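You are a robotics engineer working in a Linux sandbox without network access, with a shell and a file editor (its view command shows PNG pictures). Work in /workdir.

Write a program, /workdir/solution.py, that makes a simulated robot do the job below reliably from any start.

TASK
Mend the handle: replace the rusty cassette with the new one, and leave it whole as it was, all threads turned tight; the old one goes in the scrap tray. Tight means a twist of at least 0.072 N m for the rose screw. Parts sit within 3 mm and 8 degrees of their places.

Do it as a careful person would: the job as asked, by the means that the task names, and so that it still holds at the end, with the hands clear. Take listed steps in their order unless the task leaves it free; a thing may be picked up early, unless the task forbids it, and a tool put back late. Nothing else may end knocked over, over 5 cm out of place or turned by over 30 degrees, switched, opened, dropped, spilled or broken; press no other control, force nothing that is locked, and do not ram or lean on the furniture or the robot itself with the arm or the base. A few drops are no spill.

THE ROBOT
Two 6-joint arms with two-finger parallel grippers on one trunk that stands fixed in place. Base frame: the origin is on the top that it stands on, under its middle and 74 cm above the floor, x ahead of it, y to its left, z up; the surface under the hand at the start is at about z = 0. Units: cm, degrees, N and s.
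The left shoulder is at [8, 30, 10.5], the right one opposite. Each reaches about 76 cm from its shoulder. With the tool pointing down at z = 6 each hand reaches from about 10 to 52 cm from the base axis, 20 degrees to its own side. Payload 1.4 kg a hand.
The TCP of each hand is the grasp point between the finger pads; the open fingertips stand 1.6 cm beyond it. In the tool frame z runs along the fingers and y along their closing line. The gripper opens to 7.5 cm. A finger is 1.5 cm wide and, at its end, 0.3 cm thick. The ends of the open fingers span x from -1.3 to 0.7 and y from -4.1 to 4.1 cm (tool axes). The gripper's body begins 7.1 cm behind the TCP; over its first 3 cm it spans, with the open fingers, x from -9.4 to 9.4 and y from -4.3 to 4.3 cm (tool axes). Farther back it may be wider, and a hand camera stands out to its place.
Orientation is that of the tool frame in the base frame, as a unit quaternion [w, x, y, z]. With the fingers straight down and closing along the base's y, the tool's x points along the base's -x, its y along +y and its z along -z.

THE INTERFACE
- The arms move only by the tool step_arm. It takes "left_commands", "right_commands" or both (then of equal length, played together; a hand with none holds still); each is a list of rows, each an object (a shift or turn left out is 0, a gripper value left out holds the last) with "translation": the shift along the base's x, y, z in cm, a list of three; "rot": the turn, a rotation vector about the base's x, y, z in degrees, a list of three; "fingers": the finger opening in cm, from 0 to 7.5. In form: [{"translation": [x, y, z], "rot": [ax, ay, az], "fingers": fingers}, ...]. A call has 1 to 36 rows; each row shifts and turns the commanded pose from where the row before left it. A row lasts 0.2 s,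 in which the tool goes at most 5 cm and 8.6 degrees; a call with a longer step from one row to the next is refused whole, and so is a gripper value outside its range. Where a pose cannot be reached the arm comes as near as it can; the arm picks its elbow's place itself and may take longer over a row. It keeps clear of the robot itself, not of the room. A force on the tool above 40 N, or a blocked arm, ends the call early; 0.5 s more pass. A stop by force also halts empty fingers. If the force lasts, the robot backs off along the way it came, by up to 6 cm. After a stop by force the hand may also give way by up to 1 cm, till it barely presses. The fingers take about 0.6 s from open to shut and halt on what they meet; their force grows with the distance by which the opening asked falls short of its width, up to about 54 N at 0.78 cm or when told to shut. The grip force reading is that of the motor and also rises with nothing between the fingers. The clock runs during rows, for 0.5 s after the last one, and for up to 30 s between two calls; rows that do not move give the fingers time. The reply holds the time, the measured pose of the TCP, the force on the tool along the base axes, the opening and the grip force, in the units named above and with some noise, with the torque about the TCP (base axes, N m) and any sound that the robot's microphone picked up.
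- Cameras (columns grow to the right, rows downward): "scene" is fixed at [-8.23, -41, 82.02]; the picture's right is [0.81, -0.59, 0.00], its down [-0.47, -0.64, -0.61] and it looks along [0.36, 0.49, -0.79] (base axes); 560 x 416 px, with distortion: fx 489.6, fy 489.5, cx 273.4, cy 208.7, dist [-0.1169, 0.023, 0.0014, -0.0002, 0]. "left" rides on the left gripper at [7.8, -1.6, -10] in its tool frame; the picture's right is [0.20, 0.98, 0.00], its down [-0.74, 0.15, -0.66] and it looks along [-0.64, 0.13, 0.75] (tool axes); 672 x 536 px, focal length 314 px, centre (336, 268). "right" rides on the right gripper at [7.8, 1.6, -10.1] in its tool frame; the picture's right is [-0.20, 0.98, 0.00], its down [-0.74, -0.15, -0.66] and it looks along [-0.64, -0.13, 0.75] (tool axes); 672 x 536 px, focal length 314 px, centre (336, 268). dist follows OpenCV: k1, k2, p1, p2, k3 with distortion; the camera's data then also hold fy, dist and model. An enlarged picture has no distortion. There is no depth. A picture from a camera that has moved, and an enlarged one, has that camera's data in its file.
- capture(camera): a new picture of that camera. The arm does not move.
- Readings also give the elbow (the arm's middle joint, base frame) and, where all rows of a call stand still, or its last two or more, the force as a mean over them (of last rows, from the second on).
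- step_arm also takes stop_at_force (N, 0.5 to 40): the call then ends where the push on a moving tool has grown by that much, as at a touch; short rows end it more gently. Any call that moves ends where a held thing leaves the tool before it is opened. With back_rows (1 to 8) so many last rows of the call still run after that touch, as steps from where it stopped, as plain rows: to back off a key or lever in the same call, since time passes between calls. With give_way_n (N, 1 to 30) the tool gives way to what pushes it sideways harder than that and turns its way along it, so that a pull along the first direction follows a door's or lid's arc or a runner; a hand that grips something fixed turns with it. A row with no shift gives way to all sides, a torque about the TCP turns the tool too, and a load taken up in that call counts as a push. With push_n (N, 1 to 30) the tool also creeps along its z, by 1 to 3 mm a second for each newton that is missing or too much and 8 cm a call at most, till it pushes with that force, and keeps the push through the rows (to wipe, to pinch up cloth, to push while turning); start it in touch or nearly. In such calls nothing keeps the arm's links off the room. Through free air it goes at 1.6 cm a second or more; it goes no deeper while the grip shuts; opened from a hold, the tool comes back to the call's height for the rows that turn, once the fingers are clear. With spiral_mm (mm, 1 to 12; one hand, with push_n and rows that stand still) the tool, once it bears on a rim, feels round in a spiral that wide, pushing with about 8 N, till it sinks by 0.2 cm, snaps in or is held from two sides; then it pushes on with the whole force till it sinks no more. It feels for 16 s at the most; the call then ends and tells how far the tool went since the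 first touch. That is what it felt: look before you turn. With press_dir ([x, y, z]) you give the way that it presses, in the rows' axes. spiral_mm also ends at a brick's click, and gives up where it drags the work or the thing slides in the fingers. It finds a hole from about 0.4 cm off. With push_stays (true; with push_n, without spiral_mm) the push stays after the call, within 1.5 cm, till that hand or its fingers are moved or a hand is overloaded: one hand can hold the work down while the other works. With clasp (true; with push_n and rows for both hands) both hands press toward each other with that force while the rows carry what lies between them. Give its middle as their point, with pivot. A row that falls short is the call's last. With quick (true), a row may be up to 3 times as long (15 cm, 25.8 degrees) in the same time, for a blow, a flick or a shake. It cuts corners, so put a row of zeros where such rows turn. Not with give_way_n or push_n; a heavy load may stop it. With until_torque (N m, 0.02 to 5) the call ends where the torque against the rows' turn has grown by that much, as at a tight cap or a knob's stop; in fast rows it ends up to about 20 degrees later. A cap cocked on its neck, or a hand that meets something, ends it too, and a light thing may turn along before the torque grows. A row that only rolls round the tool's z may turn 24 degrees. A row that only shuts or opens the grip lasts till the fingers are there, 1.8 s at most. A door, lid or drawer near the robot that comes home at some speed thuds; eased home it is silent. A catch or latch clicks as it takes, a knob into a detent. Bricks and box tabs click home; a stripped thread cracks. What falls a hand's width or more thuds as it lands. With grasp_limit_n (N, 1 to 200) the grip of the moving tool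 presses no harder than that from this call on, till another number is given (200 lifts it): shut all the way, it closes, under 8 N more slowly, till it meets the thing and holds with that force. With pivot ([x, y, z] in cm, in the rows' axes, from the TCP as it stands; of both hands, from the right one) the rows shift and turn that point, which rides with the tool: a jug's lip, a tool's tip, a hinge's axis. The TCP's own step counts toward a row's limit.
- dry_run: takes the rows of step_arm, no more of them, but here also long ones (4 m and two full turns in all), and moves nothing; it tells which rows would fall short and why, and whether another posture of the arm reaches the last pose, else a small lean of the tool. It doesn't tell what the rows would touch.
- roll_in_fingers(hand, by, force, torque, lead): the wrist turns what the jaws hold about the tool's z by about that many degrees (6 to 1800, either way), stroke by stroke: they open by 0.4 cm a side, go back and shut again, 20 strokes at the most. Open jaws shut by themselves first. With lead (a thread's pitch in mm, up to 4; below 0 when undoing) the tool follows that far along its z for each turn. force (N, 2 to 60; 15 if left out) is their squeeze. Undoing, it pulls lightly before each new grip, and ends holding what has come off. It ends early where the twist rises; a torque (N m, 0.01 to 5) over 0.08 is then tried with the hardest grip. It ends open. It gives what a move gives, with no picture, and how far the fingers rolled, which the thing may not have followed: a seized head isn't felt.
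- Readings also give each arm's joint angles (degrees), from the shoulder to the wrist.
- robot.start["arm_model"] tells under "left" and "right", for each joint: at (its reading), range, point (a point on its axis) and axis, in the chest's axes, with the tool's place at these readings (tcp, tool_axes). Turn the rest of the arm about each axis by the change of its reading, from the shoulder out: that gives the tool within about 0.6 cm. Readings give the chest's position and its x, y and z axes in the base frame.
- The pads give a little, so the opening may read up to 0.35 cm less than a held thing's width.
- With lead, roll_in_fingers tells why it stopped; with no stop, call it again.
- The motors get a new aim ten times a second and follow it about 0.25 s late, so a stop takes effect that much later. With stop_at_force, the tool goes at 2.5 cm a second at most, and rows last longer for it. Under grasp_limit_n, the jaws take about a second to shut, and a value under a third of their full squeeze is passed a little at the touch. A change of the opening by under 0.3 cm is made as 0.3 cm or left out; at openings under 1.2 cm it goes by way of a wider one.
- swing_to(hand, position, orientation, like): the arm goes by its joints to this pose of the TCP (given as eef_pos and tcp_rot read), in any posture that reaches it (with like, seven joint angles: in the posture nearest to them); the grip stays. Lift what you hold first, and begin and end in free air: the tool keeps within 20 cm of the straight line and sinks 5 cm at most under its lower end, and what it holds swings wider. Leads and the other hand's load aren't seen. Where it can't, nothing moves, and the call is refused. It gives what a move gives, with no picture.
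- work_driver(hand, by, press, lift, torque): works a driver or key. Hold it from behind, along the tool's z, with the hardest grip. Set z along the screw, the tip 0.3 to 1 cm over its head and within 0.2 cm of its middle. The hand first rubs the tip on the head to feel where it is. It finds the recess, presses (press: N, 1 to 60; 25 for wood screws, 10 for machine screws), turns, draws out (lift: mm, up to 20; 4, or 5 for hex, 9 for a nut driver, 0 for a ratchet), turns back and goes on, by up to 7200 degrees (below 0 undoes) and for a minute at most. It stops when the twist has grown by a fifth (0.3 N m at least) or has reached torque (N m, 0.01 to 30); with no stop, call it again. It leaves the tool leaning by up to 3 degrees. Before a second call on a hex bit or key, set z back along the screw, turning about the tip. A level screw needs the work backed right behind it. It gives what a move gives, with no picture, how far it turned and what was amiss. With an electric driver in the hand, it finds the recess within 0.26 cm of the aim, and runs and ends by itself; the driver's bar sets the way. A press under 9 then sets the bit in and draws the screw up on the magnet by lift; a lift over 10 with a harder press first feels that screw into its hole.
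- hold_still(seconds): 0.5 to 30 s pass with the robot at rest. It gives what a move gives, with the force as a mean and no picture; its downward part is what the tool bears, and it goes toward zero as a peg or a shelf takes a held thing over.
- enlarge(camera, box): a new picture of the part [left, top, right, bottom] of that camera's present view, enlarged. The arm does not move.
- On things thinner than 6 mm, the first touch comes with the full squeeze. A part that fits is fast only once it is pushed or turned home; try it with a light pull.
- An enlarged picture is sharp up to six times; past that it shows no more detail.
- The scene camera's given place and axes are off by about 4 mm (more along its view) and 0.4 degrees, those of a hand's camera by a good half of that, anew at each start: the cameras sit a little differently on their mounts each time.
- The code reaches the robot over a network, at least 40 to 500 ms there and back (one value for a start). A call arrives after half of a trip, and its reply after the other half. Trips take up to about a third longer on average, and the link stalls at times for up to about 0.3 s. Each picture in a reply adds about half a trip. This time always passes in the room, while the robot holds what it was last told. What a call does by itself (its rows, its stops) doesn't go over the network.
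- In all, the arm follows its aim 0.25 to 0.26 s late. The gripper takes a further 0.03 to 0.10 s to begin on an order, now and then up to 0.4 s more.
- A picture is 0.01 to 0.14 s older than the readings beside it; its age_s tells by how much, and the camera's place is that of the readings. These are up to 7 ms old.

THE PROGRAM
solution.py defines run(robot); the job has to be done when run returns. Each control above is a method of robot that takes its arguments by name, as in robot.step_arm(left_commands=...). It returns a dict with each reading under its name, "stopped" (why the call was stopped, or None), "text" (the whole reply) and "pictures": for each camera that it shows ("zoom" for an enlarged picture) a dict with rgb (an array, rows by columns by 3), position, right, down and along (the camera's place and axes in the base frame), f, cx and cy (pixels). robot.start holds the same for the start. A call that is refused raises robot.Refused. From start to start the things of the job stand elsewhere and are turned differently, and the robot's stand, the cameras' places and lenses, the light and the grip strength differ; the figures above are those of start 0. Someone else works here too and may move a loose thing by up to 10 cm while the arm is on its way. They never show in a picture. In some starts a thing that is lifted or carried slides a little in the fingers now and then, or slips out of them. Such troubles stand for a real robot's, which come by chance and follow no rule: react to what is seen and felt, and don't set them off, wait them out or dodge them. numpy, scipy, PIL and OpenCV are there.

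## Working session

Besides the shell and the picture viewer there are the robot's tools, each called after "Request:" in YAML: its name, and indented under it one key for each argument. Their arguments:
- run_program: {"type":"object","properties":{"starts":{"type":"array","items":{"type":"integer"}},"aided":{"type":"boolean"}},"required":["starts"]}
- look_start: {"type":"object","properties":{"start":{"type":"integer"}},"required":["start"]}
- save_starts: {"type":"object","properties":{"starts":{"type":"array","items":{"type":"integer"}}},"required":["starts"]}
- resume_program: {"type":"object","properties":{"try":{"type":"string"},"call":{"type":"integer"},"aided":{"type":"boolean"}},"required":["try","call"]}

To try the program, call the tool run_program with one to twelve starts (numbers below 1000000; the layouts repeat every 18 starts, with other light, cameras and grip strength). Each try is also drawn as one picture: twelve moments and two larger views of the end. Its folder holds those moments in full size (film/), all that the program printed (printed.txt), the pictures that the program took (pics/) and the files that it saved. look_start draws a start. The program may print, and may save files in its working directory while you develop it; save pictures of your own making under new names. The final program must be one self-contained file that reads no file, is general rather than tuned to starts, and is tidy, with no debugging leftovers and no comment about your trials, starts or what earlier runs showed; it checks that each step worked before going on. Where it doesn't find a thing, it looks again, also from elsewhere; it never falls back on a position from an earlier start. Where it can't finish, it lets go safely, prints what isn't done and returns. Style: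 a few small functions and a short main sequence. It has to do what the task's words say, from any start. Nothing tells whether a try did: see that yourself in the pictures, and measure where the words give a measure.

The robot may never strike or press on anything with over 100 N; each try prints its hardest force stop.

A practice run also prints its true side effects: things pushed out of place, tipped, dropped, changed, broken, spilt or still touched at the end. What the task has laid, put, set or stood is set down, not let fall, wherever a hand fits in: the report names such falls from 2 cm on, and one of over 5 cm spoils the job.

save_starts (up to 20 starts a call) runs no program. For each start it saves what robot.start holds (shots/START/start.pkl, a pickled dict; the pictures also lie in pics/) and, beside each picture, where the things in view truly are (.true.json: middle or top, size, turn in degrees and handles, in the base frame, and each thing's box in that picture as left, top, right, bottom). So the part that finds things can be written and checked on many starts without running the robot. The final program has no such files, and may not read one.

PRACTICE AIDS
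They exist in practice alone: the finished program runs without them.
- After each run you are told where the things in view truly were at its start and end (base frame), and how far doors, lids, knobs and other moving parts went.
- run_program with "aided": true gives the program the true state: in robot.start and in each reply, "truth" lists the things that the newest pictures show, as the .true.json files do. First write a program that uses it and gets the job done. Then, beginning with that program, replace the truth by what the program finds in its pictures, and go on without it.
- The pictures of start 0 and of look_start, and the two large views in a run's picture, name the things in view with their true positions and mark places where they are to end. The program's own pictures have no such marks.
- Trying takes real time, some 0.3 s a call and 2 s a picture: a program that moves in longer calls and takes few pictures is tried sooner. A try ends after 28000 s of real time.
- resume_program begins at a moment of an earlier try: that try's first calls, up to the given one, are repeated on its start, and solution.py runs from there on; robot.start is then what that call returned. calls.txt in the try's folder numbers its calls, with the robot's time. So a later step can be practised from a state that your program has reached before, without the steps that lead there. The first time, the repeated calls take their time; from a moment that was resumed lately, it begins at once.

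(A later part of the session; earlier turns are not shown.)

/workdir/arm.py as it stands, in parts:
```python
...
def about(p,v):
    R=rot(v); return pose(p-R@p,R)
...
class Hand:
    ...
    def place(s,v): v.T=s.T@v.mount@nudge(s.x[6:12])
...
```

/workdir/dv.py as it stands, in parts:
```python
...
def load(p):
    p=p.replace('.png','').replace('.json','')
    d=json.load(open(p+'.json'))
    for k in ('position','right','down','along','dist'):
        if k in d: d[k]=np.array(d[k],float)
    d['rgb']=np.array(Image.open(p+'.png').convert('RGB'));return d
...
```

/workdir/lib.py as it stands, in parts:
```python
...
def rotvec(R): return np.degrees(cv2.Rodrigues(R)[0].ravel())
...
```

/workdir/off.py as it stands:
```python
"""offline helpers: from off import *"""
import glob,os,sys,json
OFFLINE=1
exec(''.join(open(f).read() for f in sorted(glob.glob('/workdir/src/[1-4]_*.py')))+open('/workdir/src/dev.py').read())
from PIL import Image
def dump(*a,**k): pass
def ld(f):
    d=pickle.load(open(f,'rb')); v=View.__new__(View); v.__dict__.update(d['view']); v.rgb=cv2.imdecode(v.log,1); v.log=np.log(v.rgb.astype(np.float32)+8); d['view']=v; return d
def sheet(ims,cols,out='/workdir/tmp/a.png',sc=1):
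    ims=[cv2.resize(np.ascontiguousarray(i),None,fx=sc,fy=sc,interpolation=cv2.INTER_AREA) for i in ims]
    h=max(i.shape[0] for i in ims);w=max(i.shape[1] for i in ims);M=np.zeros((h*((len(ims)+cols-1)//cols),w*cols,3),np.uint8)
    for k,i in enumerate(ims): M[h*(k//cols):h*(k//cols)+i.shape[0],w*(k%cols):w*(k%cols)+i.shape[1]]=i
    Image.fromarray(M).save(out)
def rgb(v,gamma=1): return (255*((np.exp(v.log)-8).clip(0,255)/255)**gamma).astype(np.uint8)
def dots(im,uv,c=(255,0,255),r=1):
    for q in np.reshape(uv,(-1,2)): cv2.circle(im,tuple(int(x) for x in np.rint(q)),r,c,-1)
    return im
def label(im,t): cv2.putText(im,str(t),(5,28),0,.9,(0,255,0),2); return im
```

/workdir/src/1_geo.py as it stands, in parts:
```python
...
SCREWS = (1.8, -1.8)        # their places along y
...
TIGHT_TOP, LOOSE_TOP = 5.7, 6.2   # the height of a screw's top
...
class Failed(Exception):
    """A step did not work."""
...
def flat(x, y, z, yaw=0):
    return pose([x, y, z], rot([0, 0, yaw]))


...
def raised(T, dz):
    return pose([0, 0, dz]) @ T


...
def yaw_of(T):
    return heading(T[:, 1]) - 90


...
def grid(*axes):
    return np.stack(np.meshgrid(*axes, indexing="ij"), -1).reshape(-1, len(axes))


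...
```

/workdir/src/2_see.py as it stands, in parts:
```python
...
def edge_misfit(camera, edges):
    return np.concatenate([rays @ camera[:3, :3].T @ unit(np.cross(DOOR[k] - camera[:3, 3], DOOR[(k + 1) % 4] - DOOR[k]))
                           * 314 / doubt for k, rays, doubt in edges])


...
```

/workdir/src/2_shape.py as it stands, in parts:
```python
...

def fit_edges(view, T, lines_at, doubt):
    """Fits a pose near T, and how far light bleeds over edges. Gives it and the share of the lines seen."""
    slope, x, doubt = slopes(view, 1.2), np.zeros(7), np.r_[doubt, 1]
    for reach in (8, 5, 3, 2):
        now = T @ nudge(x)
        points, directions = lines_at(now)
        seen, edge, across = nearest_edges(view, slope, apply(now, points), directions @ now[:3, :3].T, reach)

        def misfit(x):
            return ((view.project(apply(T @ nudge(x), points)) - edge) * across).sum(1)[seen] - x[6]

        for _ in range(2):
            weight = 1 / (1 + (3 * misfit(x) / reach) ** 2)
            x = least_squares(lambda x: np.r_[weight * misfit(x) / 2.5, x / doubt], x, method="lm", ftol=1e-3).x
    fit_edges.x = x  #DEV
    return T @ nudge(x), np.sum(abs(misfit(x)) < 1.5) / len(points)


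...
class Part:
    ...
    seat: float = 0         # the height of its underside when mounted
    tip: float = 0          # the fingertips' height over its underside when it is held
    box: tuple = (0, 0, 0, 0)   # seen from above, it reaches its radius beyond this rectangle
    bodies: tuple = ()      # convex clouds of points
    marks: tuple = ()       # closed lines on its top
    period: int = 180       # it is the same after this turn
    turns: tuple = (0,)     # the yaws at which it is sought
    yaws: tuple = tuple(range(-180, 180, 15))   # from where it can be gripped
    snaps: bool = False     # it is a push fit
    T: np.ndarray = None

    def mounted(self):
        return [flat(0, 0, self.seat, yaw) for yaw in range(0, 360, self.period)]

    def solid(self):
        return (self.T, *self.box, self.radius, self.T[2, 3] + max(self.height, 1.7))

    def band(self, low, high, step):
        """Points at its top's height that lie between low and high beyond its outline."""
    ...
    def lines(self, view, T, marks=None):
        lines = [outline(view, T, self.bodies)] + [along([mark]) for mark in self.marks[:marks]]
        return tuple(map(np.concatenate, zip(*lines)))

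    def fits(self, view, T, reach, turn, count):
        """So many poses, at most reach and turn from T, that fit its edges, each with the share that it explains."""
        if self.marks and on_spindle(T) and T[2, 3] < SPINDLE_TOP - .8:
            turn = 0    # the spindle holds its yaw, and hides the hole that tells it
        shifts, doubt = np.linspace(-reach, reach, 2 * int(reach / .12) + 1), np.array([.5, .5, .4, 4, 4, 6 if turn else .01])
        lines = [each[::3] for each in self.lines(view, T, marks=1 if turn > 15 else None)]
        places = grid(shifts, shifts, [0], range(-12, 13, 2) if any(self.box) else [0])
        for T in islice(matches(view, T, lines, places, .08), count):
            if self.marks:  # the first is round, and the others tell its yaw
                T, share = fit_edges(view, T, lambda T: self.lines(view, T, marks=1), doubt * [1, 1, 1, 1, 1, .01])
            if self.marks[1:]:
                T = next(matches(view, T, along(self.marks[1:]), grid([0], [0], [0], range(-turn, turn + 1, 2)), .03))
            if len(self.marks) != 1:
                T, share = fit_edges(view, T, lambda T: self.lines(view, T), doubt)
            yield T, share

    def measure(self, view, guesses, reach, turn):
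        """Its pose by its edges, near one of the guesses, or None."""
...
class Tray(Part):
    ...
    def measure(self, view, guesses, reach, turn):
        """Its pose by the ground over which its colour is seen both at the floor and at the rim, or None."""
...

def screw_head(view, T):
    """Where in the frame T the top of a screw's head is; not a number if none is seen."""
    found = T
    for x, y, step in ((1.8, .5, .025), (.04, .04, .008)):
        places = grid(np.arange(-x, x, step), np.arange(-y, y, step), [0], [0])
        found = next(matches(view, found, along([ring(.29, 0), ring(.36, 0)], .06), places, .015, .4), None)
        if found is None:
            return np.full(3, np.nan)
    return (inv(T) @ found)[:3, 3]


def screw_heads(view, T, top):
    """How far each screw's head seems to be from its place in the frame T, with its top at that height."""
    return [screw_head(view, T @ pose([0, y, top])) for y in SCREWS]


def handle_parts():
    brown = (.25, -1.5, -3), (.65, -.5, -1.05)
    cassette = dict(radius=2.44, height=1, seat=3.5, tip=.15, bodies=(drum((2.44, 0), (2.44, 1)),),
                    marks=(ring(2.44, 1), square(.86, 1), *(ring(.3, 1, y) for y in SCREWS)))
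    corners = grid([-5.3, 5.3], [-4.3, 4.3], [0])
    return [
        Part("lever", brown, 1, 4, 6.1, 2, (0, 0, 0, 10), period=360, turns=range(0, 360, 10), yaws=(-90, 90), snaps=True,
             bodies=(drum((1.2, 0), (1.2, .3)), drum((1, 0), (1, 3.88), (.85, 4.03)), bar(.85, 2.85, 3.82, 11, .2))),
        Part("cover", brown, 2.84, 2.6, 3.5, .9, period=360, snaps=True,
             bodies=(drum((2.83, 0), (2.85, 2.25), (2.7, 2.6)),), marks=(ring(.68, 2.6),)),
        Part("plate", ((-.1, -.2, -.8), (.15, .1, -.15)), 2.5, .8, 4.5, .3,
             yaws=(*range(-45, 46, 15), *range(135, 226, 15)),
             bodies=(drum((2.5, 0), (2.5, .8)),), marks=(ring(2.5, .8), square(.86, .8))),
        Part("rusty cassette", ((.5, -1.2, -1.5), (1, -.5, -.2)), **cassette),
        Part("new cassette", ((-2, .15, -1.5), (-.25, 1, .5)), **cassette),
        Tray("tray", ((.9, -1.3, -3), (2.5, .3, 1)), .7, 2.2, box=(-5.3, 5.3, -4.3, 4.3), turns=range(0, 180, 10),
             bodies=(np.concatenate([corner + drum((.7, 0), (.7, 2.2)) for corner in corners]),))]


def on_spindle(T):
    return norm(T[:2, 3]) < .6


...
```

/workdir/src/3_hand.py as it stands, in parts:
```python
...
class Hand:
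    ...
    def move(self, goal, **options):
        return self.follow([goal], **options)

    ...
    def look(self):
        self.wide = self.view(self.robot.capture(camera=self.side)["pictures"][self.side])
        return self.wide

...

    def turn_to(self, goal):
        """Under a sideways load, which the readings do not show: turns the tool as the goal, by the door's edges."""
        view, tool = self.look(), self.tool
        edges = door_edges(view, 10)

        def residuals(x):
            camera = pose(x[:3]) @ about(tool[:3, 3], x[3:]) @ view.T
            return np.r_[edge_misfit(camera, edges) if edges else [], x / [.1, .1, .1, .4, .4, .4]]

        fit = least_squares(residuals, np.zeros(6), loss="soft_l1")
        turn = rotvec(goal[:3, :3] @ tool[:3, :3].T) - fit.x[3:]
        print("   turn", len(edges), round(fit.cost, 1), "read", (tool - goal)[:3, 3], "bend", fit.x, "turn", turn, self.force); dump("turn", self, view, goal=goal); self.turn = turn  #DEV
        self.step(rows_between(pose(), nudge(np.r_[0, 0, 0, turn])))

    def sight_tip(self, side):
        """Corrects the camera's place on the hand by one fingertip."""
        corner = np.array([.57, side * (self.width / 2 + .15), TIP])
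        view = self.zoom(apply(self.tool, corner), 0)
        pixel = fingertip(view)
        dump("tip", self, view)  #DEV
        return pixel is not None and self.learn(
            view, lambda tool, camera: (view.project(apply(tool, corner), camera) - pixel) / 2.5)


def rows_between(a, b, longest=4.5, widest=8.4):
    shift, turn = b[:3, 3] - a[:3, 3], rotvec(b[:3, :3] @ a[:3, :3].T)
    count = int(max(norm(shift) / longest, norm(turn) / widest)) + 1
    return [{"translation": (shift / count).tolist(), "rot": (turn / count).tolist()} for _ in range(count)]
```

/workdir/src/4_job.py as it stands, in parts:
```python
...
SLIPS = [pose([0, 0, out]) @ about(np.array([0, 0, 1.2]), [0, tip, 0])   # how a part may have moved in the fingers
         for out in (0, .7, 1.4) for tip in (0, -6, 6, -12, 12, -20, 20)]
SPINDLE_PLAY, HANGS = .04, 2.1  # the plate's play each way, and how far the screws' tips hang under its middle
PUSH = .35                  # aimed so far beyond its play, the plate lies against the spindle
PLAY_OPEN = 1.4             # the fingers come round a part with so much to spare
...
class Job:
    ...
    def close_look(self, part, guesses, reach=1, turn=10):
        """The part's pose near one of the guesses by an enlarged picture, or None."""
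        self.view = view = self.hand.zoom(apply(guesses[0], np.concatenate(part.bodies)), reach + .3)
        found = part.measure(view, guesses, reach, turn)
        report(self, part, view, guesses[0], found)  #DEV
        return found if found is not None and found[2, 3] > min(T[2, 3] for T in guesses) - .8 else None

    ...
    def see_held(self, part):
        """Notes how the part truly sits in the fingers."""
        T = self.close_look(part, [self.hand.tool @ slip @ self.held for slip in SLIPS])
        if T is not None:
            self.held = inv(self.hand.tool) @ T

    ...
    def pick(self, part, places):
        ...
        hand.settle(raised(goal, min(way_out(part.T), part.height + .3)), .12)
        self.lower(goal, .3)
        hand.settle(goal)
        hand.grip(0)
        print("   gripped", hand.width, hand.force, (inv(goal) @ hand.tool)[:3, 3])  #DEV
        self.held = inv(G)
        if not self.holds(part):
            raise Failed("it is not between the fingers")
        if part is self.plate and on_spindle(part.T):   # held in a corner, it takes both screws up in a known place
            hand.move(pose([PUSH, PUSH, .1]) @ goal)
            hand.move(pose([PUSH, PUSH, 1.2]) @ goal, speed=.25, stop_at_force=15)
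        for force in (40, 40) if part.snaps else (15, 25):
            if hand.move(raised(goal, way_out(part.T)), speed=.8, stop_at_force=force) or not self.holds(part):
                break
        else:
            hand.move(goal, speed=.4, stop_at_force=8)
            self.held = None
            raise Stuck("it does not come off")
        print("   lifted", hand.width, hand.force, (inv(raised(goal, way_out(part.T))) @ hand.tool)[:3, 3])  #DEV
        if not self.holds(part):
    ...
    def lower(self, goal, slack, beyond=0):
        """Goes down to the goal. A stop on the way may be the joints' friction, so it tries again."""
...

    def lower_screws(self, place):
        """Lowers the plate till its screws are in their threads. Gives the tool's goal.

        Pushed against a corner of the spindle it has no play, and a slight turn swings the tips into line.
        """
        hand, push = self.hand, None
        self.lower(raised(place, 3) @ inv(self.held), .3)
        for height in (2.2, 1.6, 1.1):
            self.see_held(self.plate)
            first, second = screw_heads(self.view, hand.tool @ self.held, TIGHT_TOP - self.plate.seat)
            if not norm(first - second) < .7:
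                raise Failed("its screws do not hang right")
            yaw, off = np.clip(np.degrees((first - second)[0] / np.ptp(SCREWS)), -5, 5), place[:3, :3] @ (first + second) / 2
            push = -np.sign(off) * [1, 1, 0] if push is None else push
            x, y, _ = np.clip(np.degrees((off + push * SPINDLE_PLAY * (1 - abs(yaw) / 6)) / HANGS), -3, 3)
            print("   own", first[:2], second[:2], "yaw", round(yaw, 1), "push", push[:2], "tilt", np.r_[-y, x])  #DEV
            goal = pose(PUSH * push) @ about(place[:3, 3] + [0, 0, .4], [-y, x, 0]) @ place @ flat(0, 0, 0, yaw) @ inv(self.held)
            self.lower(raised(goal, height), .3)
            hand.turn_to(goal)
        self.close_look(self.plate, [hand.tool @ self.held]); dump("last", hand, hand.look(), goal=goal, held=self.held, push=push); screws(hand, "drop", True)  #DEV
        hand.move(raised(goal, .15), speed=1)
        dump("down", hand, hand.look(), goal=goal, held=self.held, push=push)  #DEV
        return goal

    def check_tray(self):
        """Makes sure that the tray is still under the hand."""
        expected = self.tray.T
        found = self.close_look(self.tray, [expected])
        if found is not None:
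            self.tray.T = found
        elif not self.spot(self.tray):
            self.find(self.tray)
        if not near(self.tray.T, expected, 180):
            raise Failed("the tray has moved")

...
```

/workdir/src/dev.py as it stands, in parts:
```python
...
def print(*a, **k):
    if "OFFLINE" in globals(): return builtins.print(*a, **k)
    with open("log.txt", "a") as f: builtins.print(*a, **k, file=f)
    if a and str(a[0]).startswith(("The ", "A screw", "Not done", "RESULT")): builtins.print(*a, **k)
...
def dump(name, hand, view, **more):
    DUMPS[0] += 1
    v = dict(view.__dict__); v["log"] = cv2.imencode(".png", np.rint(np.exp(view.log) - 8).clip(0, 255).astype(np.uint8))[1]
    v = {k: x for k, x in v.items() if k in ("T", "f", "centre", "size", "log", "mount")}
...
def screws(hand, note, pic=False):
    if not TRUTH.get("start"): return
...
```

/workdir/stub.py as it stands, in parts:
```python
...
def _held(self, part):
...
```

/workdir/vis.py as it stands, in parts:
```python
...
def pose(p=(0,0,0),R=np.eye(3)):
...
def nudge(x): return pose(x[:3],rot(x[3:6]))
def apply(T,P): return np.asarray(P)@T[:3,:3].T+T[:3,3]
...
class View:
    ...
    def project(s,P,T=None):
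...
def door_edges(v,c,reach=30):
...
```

View /workdir/tmp/a.png

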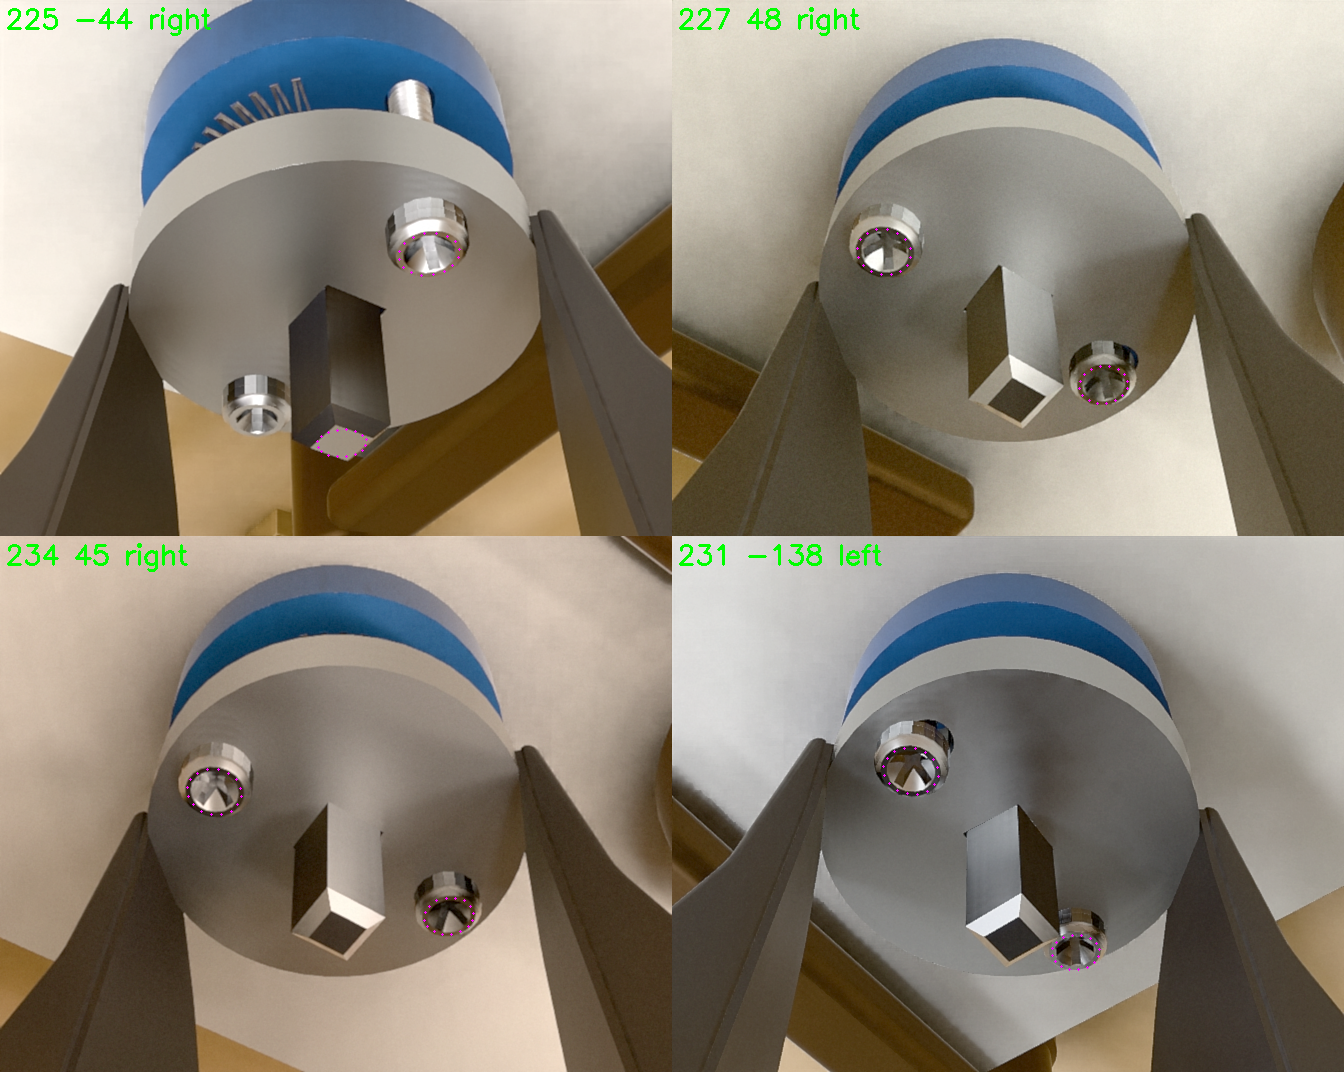

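```bash
cd /workdir; rm -rf src_bak8; cp -r src src_bak8; python3 - <<'E'
import re
p='src/3_hand.py'; s=open(p).read()
a=s.index("    def turn_to(self, goal):"); b=s.index("    def sight_tip")
s=s[:a]+'''    def turn_to(self, goal):
        """Under a sideways load, which the readings do not show: turns the tool as the goal, by the door's edges."""
        def residuals(x):
            camera = pose(x[:3]) @ about(tool[:3, 3], x[3:]) @ view.T
            return np.r_[edge_misfit(camera, edges) if edges else [], x / [.1, .1, .1, .4, .4, .4]]

        for _ in range(6):
            view, tool = self.look(), self.tool
            edges = door_edges(view, 10)
            bend = least_squares(residuals, np.zeros(6), loss="soft_l1").x
            turn = rotvec(goal[:3, :3] @ tool[:3, :3].T) - bend[3:]
            print("   turn", len(edges), "read", (tool - goal)[:3, 3], "bend", bend, "turn", turn, self.force); self.turn = turn  #DEV
            if norm(turn[:2]) < .22 and abs(turn[2]) < .5:
                break
            self.step(rows_between(pose(), nudge(np.r_[0, 0, 0, turn])) + [{}])

'''+s[b:]
open(p,'w').write(s)

p='src/2_shape.py'; s=open(p).read()
s=s.replace('''def screw_head(view, T):
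    """Where in the frame T the top of a screw's head is; not a number if none is seen."""
    found = T
    for x, y, step in ((1.8, .5, .025), (.04, .04, .008)):
        places = grid(np.arange(-x, x, step), np.arange(-y, y, step), [0], [0])''','''def screw_head(view, T):
    """Where in the frame T the top of a screw's head is; not a number if none is seen near its origin."""
    found = T
    for reach, step in ((.45, .025), (.04, .008)):
        places = grid(*[np.arange(-reach, reach, step)] * 2, [0], [0])''')
open(p,'w').write(s)

p='src/4_job.py'; s=open(p).read()
s=s.replace('''        if part is self.plate and on_spindle(part.T):   # held in a corner, it takes both screws up in a known place
            hand.move(pose([PUSH, PUSH, .1]) @ goal)
            hand.move(pose([PUSH, PUSH, 1.2]) @ goal, speed=.25, stop_at_force=15)
''','''        if part is self.plate and on_spindle(part.T):
            self.lift_screws()
''')
a=s.index("    def lower_screws(self, place):"); b=s.index("    def check_tray")
s=s[:a]+'''    def lift_screws(self):
        """Lifts the plate level and in a corner of its play, so that it takes both screws up in a known place."""
        hand = self.hand
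        self.see_held(self.plate)
        seen = hand.tool @ self.held
        goal = flat(*seen[:3, 3] + [PUSH, PUSH, .22], 180 * round(yaw_of(seen) / 180)) @ inv(self.held)
        hand.move(goal)
        hand.turn_to(goal)
        screws(hand, "lift", True)  #DEV
        hand.move(raised(goal, 1.2), speed=.65)

    def lower_screws(self, place):
        """Lowers the plate, in the corner that suits them best, till its screws are in. Gives the tool's goal."""
        hand, push = self.hand, None
        self.lower(raised(place, 3) @ inv(self.held), .3)
        for height in (1.9, 1.15):
            self.see_held(self.plate)
            first, second = screw_heads(self.view, hand.tool @ self.held, TIGHT_TOP - self.plate.seat)
            if np.isnan(first + second).any():
                raise Failed("its screws do not hang right")
            yaw, off = np.clip(np.degrees((first - second)[0] / np.ptp(SCREWS)), -5, 5), place[:3, :3] @ (first + second) / 2
            push = -np.sign(off) * [1, 1, 0] if push is None else push
            off += push * SPINDLE_PLAY * (1 - abs(yaw) / 6)
            x, y, _ = np.clip(np.degrees(off / HANGS), -3, 3) * (abs(off) > THREAD_PLAY)    # a tilt swings the tips in
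            print("   own", first[:2], second[:2], "yaw", round(yaw, 1), "push", push[:2], "tilt", np.r_[-y, x])  #DEV
            goal = pose(PUSH * push) @ about(place[:3, 3] + [0, 0, .4], [-y, x, 0]) @ place @ flat(0, 0, 0, yaw) @ inv(self.held)
            self.lower(raised(goal, height), .3)
            hand.turn_to(goal)
        self.close_look(self.plate, [hand.tool @ self.held]); dump("last", hand, hand.look(), goal=goal, held=self.held, push=push); screws(hand, "drop", True)  #DEV
        hand.move(raised(goal, .18), speed=1)
        dump("down", hand, hand.look(), goal=goal, held=self.held, push=push)  #DEV
        return goal

'''+s[b:]
s=s.replace("SPINDLE_PLAY, HANGS = .04, 2.1  # the plate's play each way, and how far the screws' tips hang under its middle\n",
"SPINDLE_PLAY, THREAD_PLAY = .035, .045  # each way: of the plate, and of a screw's tip in the mouth of its thread\nHANGS = 2.1                 # how far the screws' tips hang under the plate's middle\n")
s=s.replace("PUSH = .35  ","PUSH = .4   ")
open(p,'w').write(s)
E
cat b2.py; grep -n "=== STEP" runs/060_start234/log.txt
```

```text
import json
def tr():
    S=spindle()
    return sorted([[*(np.array(t["centre"])-S).round(1).tolist(),t["tilt"],t["foot_top_z"][0],t["yaw"]] for t in TRUTH["now"] if t["name"]=="rose screw"],key=lambda t:-t[1])
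def bench(self,place):
    global dump
    dump=lambda *a,**k:None
    hand=self.hand; rng=np.random.default_rng(int(abs(self.origin).sum()*1e4)); out=open("out.txt","w"); t0=time.time()
    self.lower(raised(place,3)@inv(self.held),.3); self.lower(raised(place,1.4)@inv(self.held),.3); lift=None
    for k in range(N):
        speed,err=rng.choice(SPEEDS),rng.choice(ERRS); miss=np.r_[rng.uniform(-err,err,2),0]
        view=hand.zoom(apply(hand.tool@self.held,self.plate.bodies[0]),.6); T=self.plate.measure(view,[hand.tool@self.held],.3,6); a=tr()
        if T is None: break
        self.held=inv(hand.tool)@T
        first,second=screw_heads(view,T,1.2)
        if not norm(first-second)<.7:
            builtins.print(json.dumps(dict(k=k,lift=lift,a=a,lost=1)),file=out); break
        if norm(first-second)>.15: miss*=0
        yaw,off=np.clip(np.degrees((first-second)[0]/3.6),-5,5),place[:3,:3]@(first+second)/2
        push=-np.sign(off)*[1,1,0]
        x,y,_=np.clip(np.degrees((off-miss+push*.04*(1-abs(yaw)/6))/HANGS),-3,3)
        goal=pose(.3*push)@about(place[:3,3]+[0,0,.4],[-y,x,0])@place@flat(0,0,0,yaw)@inv(self.held)
        hand.move(raised(goal,1.1)); hand.turn_to(goal)
        hand.move(raised(goal,.15),speed=speed); f=hand.force; hand.zoom([0,0,5.5],3.5); b=tr()
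        builtins.print(json.dumps(dict(k=k,lift=lift,a=a,b=b,speed=speed,miss=miss[:2].tolist(),own=[(place[:3,:3]@o)[:2].tolist() for o in (first,second)[::1 if place[0,0]>0 else -1]],push=push[:2].tolist(),trim=[-y,x,yaw],turn=hand.turn.tolist(),cam=yaw_of(hand.tool),f=f.tolist())),file=out,flush=True)
        if len(b)<2 or max(q[3] for q in b)>30 or time.time()-t0>LIMIT: break
        lift=dict(speed=rng.choice(LIFTS),push=rng.choice([-.3,0,.3],2).tolist(),yaw=rng.uniform(-1.5,1.5))
        level=pose([*lift["push"],0])@place@flat(0,0,0,lift["yaw"])@inv(self.held)
        hand.step(hand.rows([raised(level,.15)])+[{}]+hand.rows([raised(level,1.2)],lift["speed"])+[{}])
    out.close(); raise Done
class Done(Exception): pass
Job.lower_screws=bench
_p=Job.park
Job.park=lambda job,part: job.mount(part) if part is job.plate else _p(job,part)
1:=== STEP 1 survey after call None t None
11:=== STEP 2 find after call 23 t 37.1
14:=== STEP 3 find after call 28 t 40.6
17:=== STEP 4 bring after call 34 t 49.5
31:=== STEP 5 bring after call 55 t 81.6
45:=== STEP 6 tries after call 75 t 108.9
70:  | back [-0.12 -0.28 -0.06] [-1.   0.   0.2]=== STEP 7 tries after call 126 t 258.5
116:  | back [-0.02  0.    0.07] [-0.7 -0.3  0.2]=== STEP 8 bring after call 223 t 494.5
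128:=== STEP 9 bring after call 245 t 524.2
141:=== STEP 10 bring after call 267 t 563.8
153:=== STEP 11 bring after call 288 t 598.4
274:=== STEP 12 bring after call 480 t 843.9
```

```bash
cd /workdir; L=runs/060_start232/log.txt; n=$(grep -n "=== STEP" $L | tail -1 | cut -d: -f1); sed -n "$n,+32p" $L | cut -c1-200; echo; grep -n -B8 -A3 "rusty cassette: some" $L | cut -c1-200; grep -n -B5 -A6 "no hand can take" $L | cut -c1-200 | head -30
```

```text
=== STEP 22 bring after call 874 t 1409.0
   to [-5.6 -7.6  0.8] 0 yaw -91 1409.0 call 874
   door left 3 of 3 2.5 [-0.08 -0.   -0.07] [-0.04  0.16 -0.12]
   see lever [-5.79 -7.46  4.15] -1 -> [0.05 0.07 0.11] [-1.  -0.9 -0.2] 0.67 | err [ 0.  -0.3  0.3] 0 
   lowered [-0.6  0.7  0.3] [ 0.03 -0.05  0.06] [-0.07 -0.16 -0.13]
   see lever [-5.6 -7.6  0.8] 0 -> [0.04 0.2  0.08] [-0.2  0.1  0.7] 0.65 | err [-0.   0.   0.1] -0 
RESULT ended 1435.2

129-   see plate [-6.44 14.44  3.5 ] -45 -> [ 0.04 -0.03  0.09] [0.1 0.3 0.7] 0.96 | err [0.  0.  0.1] 1 
130-=== STEP 9 bring after call 262 t 517.3
131-PLAN rusty cassette left yaw -45 lean 0 517.3 call 262
132-   door left 4 of 4 1.1 [-0.04 -0.05  0.04] [ 0.02 -0.   -0.12]
133-   see rusty cassette [0.  0.  3.5] 0 -> [0.   0.04 0.09] [-0.1  0.1  0. ] 0.88 | err [0.  0.  0.1] 0 
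134-   lowered [-0.6 -0.1 -0.7] [-0.05  0.06  0.33] [ 0.1   0.17 -0.09]
135-   lowered [-0.1  -0.01  0.15] [-0.05  0.06  0.33] [ 0.1   0.17 -0.09]
136-   lowered [0.05 0.05 0.1 ] [-0.05  0.07  0.33] [ 0.1   0.17 -0.09]
137:The rusty cassette: something is in the way down.
138-   door left 4 of 4 1.4 [ 0.02  0.05 -0.01] [0.15 0.02 0.1 ]
139-   see rusty cassette [0.   0.04 3.59] 0 -> [-0.   -0.01 -0.01] [ 0.1 -0.1 -0. ] 0.89 | err [-0.   0.   0.1] -0 
140-PLAN rusty cassette left yaw -15 lean 0 534.0 call 278
148-   see tray [16.31 29.02  0.  ] 76 -> [-0.79 -0.15  0.  ] [0. 0. 0.] [11.74  8.83] | err [-0.7 -0.1  0. ] -0 
149-   see rusty cassette [15.17 29.    3.99] 0 -> [-0.08 -0.01 -0.03] [ 0.1 -0.2 -0.1] 0.88 | err [-0.2 -0.2 -0.1] 0 
150-   lowered [ 1.3 -1.5  1.4] [-0.01  0.1  -0.06] [-0.16 -0.3  -0.08]
151-   see rusty cassette [15.01 28.93  0.4 ] 0 -> [-0.01  0.16 -0.04] [ 0.5  0.3 -0. ] 0.98 | err [-0.2 -0.  -0. ] -0 
152-=== STEP 10 bring after call 301 t 562.2
153:The new cassette: no hand can take it where it has to go.
154-   door right 2 of 2 3.5 [-0.01  0.17  0.09] [0.35 0.06 0.03]
155-   see new cassette [  5.64 -24.54  -0.12] 24 -> [-0.12 -0.2   0.09] [ 0.4 -0.1 -0.1] 0.99 | err [ 0.1  0.2 -0. ] 1 
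156-PLAN new cassette right yaw 9 lean 0 576.0 call 310
157-   door NOT SEEN right 0
158-   see new cassette [  5.52 -24.74  -0.03] 24 -> [ 0.05  0.01 -0.09] [-0.3  0.1 -0.1] 0.99 | err [ 0.2  0.2 -0.1] 0 
159-   lowered [0.1 0.2 0.3] [ 0.05 -0.    0.06] [-0.12  0.14 -0.15]
```

```bash
cd /workdir; L=runs/060_start232/log.txt; n=$(grep -n "=== STEP 21" $L | cut -d: -f1); sed -n "$n,+36p" $L | cut -c1-220; echo; grep -h -B4 "lever: some" runs/060_start224/log.txt runs/058_start214/log.txt | cut -c1-160
```

```text
=== STEP 21 bring after call 749 t 1241.2
PLAN lever left yaw -90 lean 7 1241.2 call 749
   door left 3 of 3 2.0 [-0.06  0.02 -0.06] [-0.02  0.08 -0.16]
   see lever [-5.56 -7.87  0.84] -0 -> [0.06 0.   0.02] [-0.3  0.1 -0. ] 0.66 | err [ 0.1 -0.   0.1] -0 
   lowered [-0.3 -0.3 -0.3] [0.1  0.08 0.14] [-0.31 -0.24  0.13]
   gripped 2.01 [-0.53  1.14  0.06] [-0.02 -0.03  0.09]
   lifted 2.01 [ 0.2 -0.5 -1.8] [-0.12  0.06  0.24]
   to [0.  0.  6.1] 0 yaw -90 1254.5 call 758
   door left 3 of 3 1.4 [ 0.06  0.03 -0.02] [ 0.14 -0.13  0.07]
   see lever [0.11 0.11 9.04] 0 -> [ 0.05 -0.52 -0.53] [3.2 0.2 1. ] 0.71 | err [ 0.1 -0.5 -0.6] 0 
   stop: stopped in row 6 (left hand): the force on the tool changed by as much as was as [-0.19  0.98 12.05]
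   lowered [-0.9 -0.4 -1.7] [-0.13  0.02  1.81] [-0.46 -0.58  0.16]
   stop: stopped in row 3 (left hand): the force on the tool changed by as much as was as [-0.13  0.99 12.  ]
   lowered [-1.2  0.2 -1.7] [-0.08  0.04  1.77] [-0.25 -0.27  0.22]
   stop: stopped in row 3 (left hand): the force on the tool changed by as much as was as [-0.11  1.03 11.99]
   lowered [-1.4  0.9 -1.6] [-0.06  0.08  1.75] [ 0.01 -0.03  0.36]
The lever: something is in the way down.
   to [0.  0.  6.1] 0 yaw -91 1271.8 call 770
   door left 3 of 3 1.4 [-0.05 -0.03  0.03] [-0.03  0.05 -0.07]
   see lever [-0.03 -0.05  9.38] -0 -> [-0.01 -0.03 -0.  ] [0.1 0.5 0. ] 0.71 | err [ 0.1 -0.6  0.1] 1 
   stop: stopped in row 6 (left hand): the force on the tool changed by as much as was as [-0.06  0.93 12.02]
   lowered [-0.5  1.2 -1.8] [ 0.02 -0.05  1.78] [-0.62 -0.4   0.02]
   stop: stopped in row 3 (left hand): the force on the tool changed by as much as was as [-0.06  0.94 12.03]
   lowered [-1.   1.5 -1.5] [ 0.01 -0.05  1.79] [-0.35 -0.33  0.17]
   stop: stopped in row 3 (left hand): the force on the tool changed by as much as was as [-0.1   0.92 12.  ]
   lowered [-1.8  1.8 -1.5] [-0.03 -0.07  1.76] [-0.25 -0.26  0.  ]
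The lever: something is in the way down.
   to [0.  0.  6.1] 0 yaw -91 1285.2 call 780
   door left 3 of 3 0.9 [-0.02 -0.01  0.02] [-0.    0.01 -0.01]
   see lever [ 0.06 -0.05  9.31] 0 -> [-0.    0.01  0.03] [-0.3 -0.2  0. ] 0.7 | err [ 0.1 -0.6  0.1] 0 
   stop: stopped in row 5 (left hand): the force on the tool changed by as much as was as [-0.13  0.94 12.06]
   lowered [-1.2  0.6 -2. ] [-0.07 -0.01  1.84] [-0.14 -0.24  0.06]
   stop: stopped in row 3 (left hand): the force on the tool changed by as much as was as [-0.14  0.96 12.05]
   lowered [-1.   1.2 -2.7] [-0.08  0.01  1.84] [-0.24 -0.31  0.07]
   stop: stopped in row 3 (left hand): the force on the tool changed by as much as was as [-0.07  1.06 12.  ]
   lowered [-1.4  0.3 -1.9] [-0.01  0.1   1.79] [-0.14 -0.08  0.21]
The lever: something is in the way down.

   stop: stopped in row 3 (right hand): the force on the tool changed by as much as was a [-0.14 -0.34 12.15]
   lowered [-0.5 -0.9 -1.5] [ 0.01 -0.03  1.94] [ 0.05 -0.05 -0.16]
   stop: stopped in row 3 (right hand): the force on the tool changed by as much as was a [-0.15 -0.43 12.14]
   lowered [-1.8 -2.  -0.9] [-0.   -0.12  1.93] [ 0.13 -0.14 -0.31]
The lever: something is in the way down.
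--
   stop: stopped in row 3 (left hand): the force on the tool changed by as much as was as [-5.78 -6.26  7.42]
   lowered [ 0.2  0.7 -0.6] [-0.05 -0.07  2.02] [ 0.08 -0.05 -0.15]
   stop: stopped in row 3 (left hand): the force on the tool changed by as much as was as [-5.75 -6.23  7.39]
   lowered [ 0.5  1.1 -0.7] [-0.03 -0.03  1.99] [ 0.08 -0.05  0.01]
The lever: something is in the way down.
--
   stop: stopped in row 2 (left hand): the force on the tool changed by as much as was as [ 5.34 -6.1   7.29]
   lowered [ 1.6 -0.9  2.3] [-0.12  0.17  2.02] [ 0.18 -0.    0.25]
   stop: stopped in row 4 (left hand): the force on the tool changed by as much as was as [ 5.25 -6.1   7.31]
   lowered [-1.8  1.3 -2. ] [-0.21  0.17  2.03] [0.24 0.05 0.15]
The lever: something is in the way down.
```

```bash
cd /workdir; cat > t30.py <<'E'
from off import *
lever=handle_parts()[0]; ims=[]
fs=[]
for run in ('060_start232','060_start224','058_start214'):
    for f in sorted(glob.glob(f'runs/{run}/d*_held.pkl')):
        d=pickle.load(open(f,'rb'))
        if d['part']=='lever': fs.append(f); print(f[5:],(d['found']-d['true'])[:3,3].round(2) if d['found'] is not None else None,(d['T']-d['true'])[:3,3].round(2))
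E
OMP_NUM_THREADS=1 python3 t30.py
```

```text
060_start232/d014_held.pkl [0.07 0.27 0.28] [0.11 0.29 0.42]
060_start232/d105_held.pkl [ 0.07 -0.49 -0.59] [ 0.02  0.04 -0.06]
060_start232/d106_held.pkl [ 0.14 -0.65  0.08] [ 0.16 -0.62  0.08]
060_start232/d107_held.pkl [ 0.06 -0.62  0.14] [ 0.06 -0.62  0.11]
060_start232/d108_held.pkl [ 0.16 -0.63  0.09] [ 0.16 -0.59  0.07]
060_start232/d109_held.pkl [ 0.14 -0.66  0.08] [ 0.12 -0.65  0.11]
060_start232/d110_held.pkl [ 0.07 -0.66  0.06] [ 0.04 -0.68  0.02]
060_start232/d111_held.pkl [ 0.16 -0.61  0.19] [ 0.17 -0.63  0.14]
060_start232/d112_held.pkl [ 0.17 -0.84 -0.03] [ 0.15 -0.63  0.23]
060_start232/d113_held.pkl [ 0.07 -0.76  0.18] [ 0.09 -0.89  0.02]
060_start232/d114_held.pkl [ 0.03 -0.37  0.34] [ 0.16 -0.68  0.02]
060_start232/d115_held.pkl [ 0.05 -0.26  0.26] [-0.01 -0.33  0.15]
060_start224/d013_held.pkl [-0.02  0.02  0.06] [-0.07  0.01  0.03]
060_start224/d105_held.pkl [ 0.09  0.3  -0.46] [-0.03 -0.19  0.03]
060_start224/d106_held.pkl [0.11 0.1  0.08] [ 0.13  0.23 -0.11]
058_start214/d014_held.pkl [ 0.18 -0.69 -0.79] [0.06 0.06 0.27]
058_start214/d015_held.pkl [ 0.04 -0.93  0.17] [ 0.06 -0.94  0.03]
058_start214/d016_held.pkl [ 0.16 -0.6   0.34] [ 0.15 -0.82  0.17]
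```

```bash
cd /workdir; cat > t31.py <<'E'
from off import *
lever=handle_parts()[0]; ims=[]
for f in sys.argv[1:]:
    d=ld(f'runs/{f}_held.pkl'); v=d['view']; im=rgb(v,.5)
    dots(im,v.project(apply(d['found'],lever.lines(v,d['found'])[0])))
    dots(im,v.project(apply(d['T'],lever.lines(v,d['T'])[0])),(0,255,0))
    ims.append(label(im,f))
sheet(ims,2)
E
OMP_NUM_THREADS=1 python3 t31.py 060_start232/d105 060_start232/d107 060_start224/d105 058_start214/d014
```

```text
(no output)
```

View /workdir/tmp/a.png

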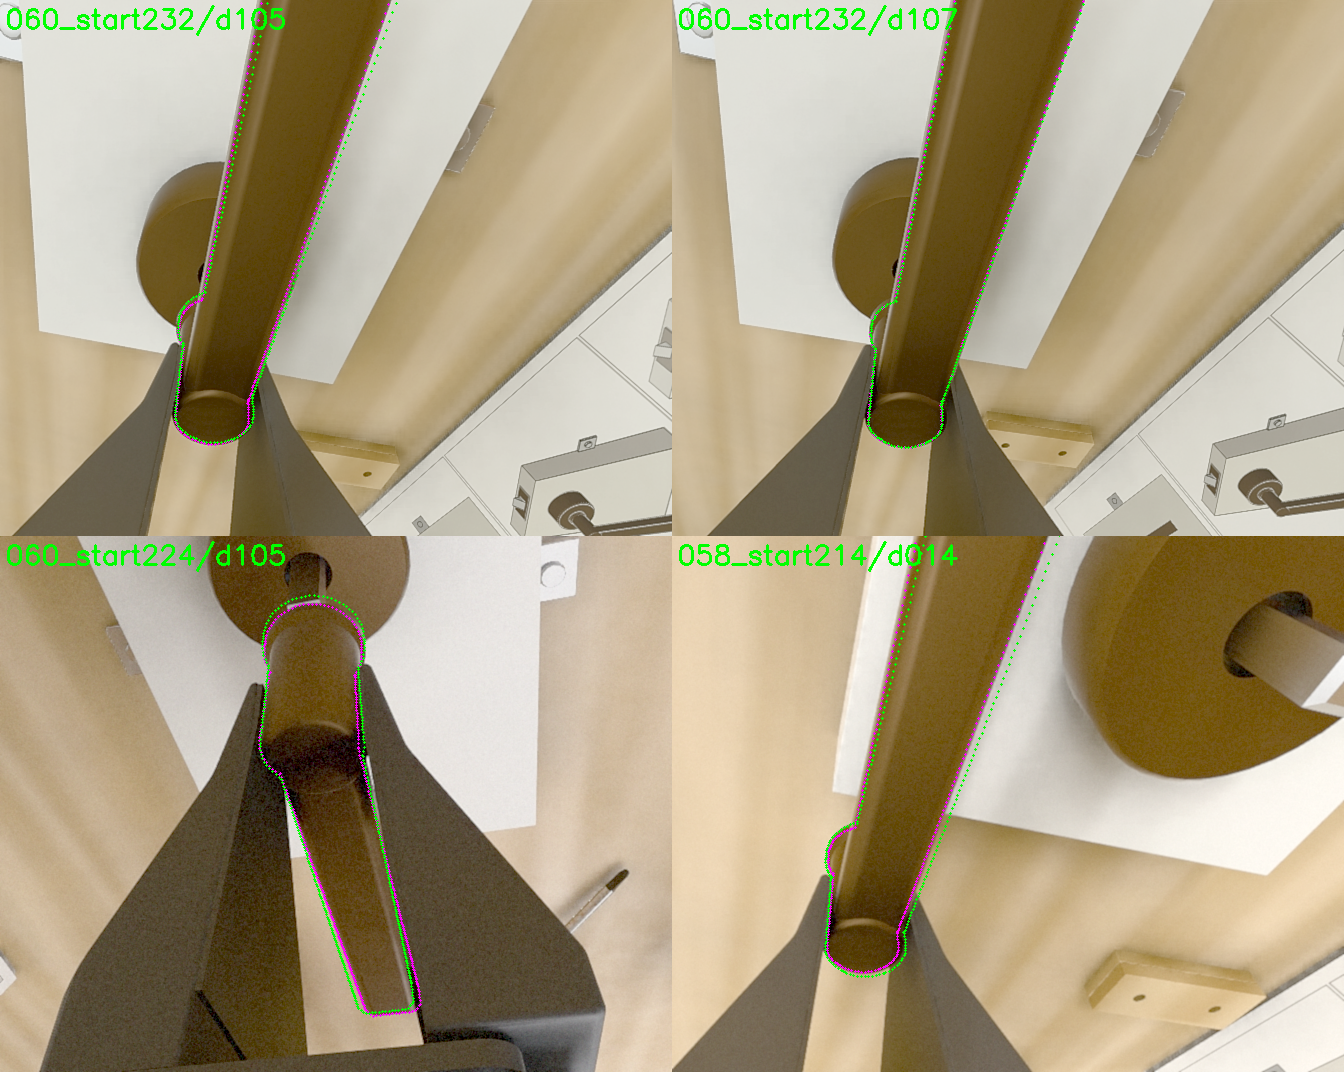

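```bash
cd /workdir; python3 - <<'E'
p='src/2_shape.py'; s=open(p).read()
s=s.replace("def fit_edges(view, T, lines_at, doubt):","def fit_edges(view, T, lines_at, doubt, blur):")
s=s.replace("weight * misfit(x) / 2.5,","weight * misfit(x) / blur,")
s=s.replace("    snaps: bool = False     # it is a push fit\n","    snaps: bool = False     # it is a push fit\n    blur: float = 2.5       # the doubt of its edges in pixels\n")
s=s.replace("shifts, doubt = np.linspace(-reach, reach, 2 * int(reach / .12) + 1), np.array([.5, .5, .4, 4, 4, 6 if turn else .01])",
"shifts = np.linspace(-reach, reach, 2 * int(reach / .12) + 1)\n        doubt = np.array([reach / 2, reach / 2, .2, 3, 3, 6 if turn else .01])")
s=s.replace("doubt * [1, 1, 1, 1, 1, .01])","doubt * [1, 1, 1, 1, 1, .01], self.blur)")
s=s.replace("lambda T: self.lines(view, T), doubt)","lambda T: self.lines(view, T), doubt, self.blur)")
s=s.replace("yaws=(-90, 90), snaps=True,","yaws=(-90, 90), snaps=True, blur=12,")
open(p,'w').write(s)
p='src/4_job.py'; s=open(p).read()
s=s.replace("for out in (0, .7, 1.4) for tip","for out in (0, .4, .8, 1.2) for tip")
s=s.replace("for slip in SLIPS])","for slip in SLIPS], .25)")
open(p,'w').write(s)
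E
cat > t32.py <<'E'
from off import *
parts={p.name:p for p in handle_parts()}
name,kind=sys.argv[1:3]; E=[]
for run in sorted(sum((glob.glob(f'runs/{r}_*') for r in sys.argv[3:]),[])):
    last=-9
    for f in sorted(glob.glob(f'{run}/d*_{kind}.pkl')):
        d=pickle.load(open(f,'rb')); n=int(os.path.basename(f)[1:4])
        if d['part']!=name or d['true'] is None: continue
        rep=n-last<3; last=n
        if rep and kind=='held': continue
        d=ld(f); t=time.time()
        if kind=='held': T=parts[name].measure(d['view'],[d['tool']@s@inv(d['tool'])@d['T'] for s in SLIPS],.25,10)
        else: T=parts[name].measure(d['view'],[d['T']],1,10)
        g=lambda T:np.full(3,np.nan) if T is None else (T-d['true'])[:3,3]
        E.append((g(d['T']),g(d['found']),g(T)))
        if not np.abs(E[-1]).max()<.25: print(f[5:-4],*E[-1],None if T is None else rotvec(T[:3,:3]@d['T'][:3,:3].T).round(0),round(parts[name].share,2),round(time.time()-t,1))
E=np.array(E); print(len(E),'rms guess/old/new',np.sqrt(np.nanmean(E**2,0)).round(2).tolist(),'none',np.isnan(E[:,:,0]).sum(0))
E
(OMP_NUM_THREADS=1 python3 t32.py lever held 060 058 054 > tmp/o1 &  OMP_NUM_THREADS=1 python3 t32.py lever locate 060 058 054 > tmp/o2; wait); cat tmp/o1 tmp/o2
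```

```text
054_start203/d086_held [ 0.15 -0.19  0.09] [ 0.07  0.04 -0.02] [ 0.13  0.06 -0.28] [ 1. -0. -0.] 0.69 3.5
054_start204/d010_held [-0.09 -0.05  0.  ] [ 0.05 -0.03  0.01] [ 0.05  0.2  -0.36] [1. 0. 0.] 0.79 3.3
054_start205/d011_held [0.13 0.03 0.5 ] [ 0.03 -0.11  0.6 ] [0.05 0.15 0.1 ] [-1.  1.  0.] 0.78 3.4
054_start208/d011_held [-0.11 -0.04 -0.01] [ 0.04  0.25 -0.4 ] [ 0.03  0.21 -0.37] [1. 1. 0.] 0.7 3.4
054_start208/d090_held [-0.08 -0.03  0.76] [-0.01 -0.11  0.83] [ 0.03 -0.04  0.72] [-1. -1.  2.] 0.71 3.5
054_start209/d100_held [ 0.08 -0.23  0.04] [ 0.04 -0.05  0.09] [ 0.07  0.03 -0.34] [0. 0. 0.] 0.75 3.5
058_start214/d014_held [0.06 0.06 0.27] [ 0.18 -0.69 -0.79] [ 0.05 -0.24 -0.12] [0. 0. 1.] 0.56 3.4
058_start219/d013_held [ 0.07 -0.13  0.1 ] [ 0.   -0.05  0.07] [ 0.05  0.12 -0.28] [ 0.  0. -0.] 0.78 3.5
058_start220/d010_held [-0.    0.01 -0.08] [-0.05  0.01 -0.04] [-0.    0.25 -0.47] [1. 0. 0.] 0.73 3.3
060_start224/d105_held [-0.03 -0.19  0.03] [ 0.09  0.3  -0.46] [-0.03 -0.19  0.04] [-6.  0. -1.] 0.64 3.4
060_start225/d013_held [-0.1  -0.03 -0.02] [-0.03 -0.05  0.07] [ 0.02  0.27 -0.41] [ 0. -0.  0.] 0.7 3.8
060_start232/d014_held [0.11 0.29 0.42] [0.07 0.27 0.28] [ 0.   -0.01  0.04] [0. 1. 1.] 0.6 3.5
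060_start232/d105_held [ 0.02  0.04 -0.06] [ 0.07 -0.49 -0.59] [-0.08 -0.08 -0.06] [-0.  1.  0.] 0.6 3.3
060_start235/d107_held [-0.03  0.04 -0.01] [ 0.08 -0.04  0.07] [ 0.1   0.28 -0.42] [5. 0. 2.] 0.75 3.4
50 rms guess/old/new [[0.09, 0.1, 0.17], [0.06, 0.16, 0.24], [0.06, 0.12, 0.2]] none [0 0 0]
054_start200/d013_locate [0.29 0.03 0.  ] [ 0.09 -0.08  0.08] [ 0.09 -0.04  0.  ] [-0. -0. -0.] 0.95 0.2
054_start209/d017_locate [-0.1   0.13  0.  ] [-0.29  0.05 -0.02] [-0.28  0.07 -0.04] [-1. -0. -0.] 0.98 0.3
054_start209/d099_locate [-0.29  0.05 -0.02] [-0.13 -0.05 -0.05] [-0.11 -0.03 -0.04] [ 0. -0. -0.] 0.96 0.3
058_start213/d017_locate [0.09 0.33 0.  ] [0.03 0.02 0.07] [ 0.04  0.08 -0.01] [-0. -0. -1.] 0.9 0.3
058_start214/d017_locate [-0.09 -0.47  0.  ] [-0.17 -0.2   0.05] [-0.13 -0.22 -0.01] [-0. -0.  0.] 0.62 0.6
058_start217/d012_locate [-0.1   0.13  0.  ] [-0.25  0.    0.17] [-0.23  0.1   0.  ] [ 0.  0. -0.] 0.93 0.2
060_start232/d013_locate [0.   0.03 0.  ] [-0.02  0.23  0.35] [ 0.01  0.01 -0.  ] [-0. -0. -0.] 0.65 0.3
100 rms guess/old/new [[0.08, 0.1, 0.03], [0.07, 0.07, 0.08], [0.07, 0.06, 0.03]] none [0 0 0]
```

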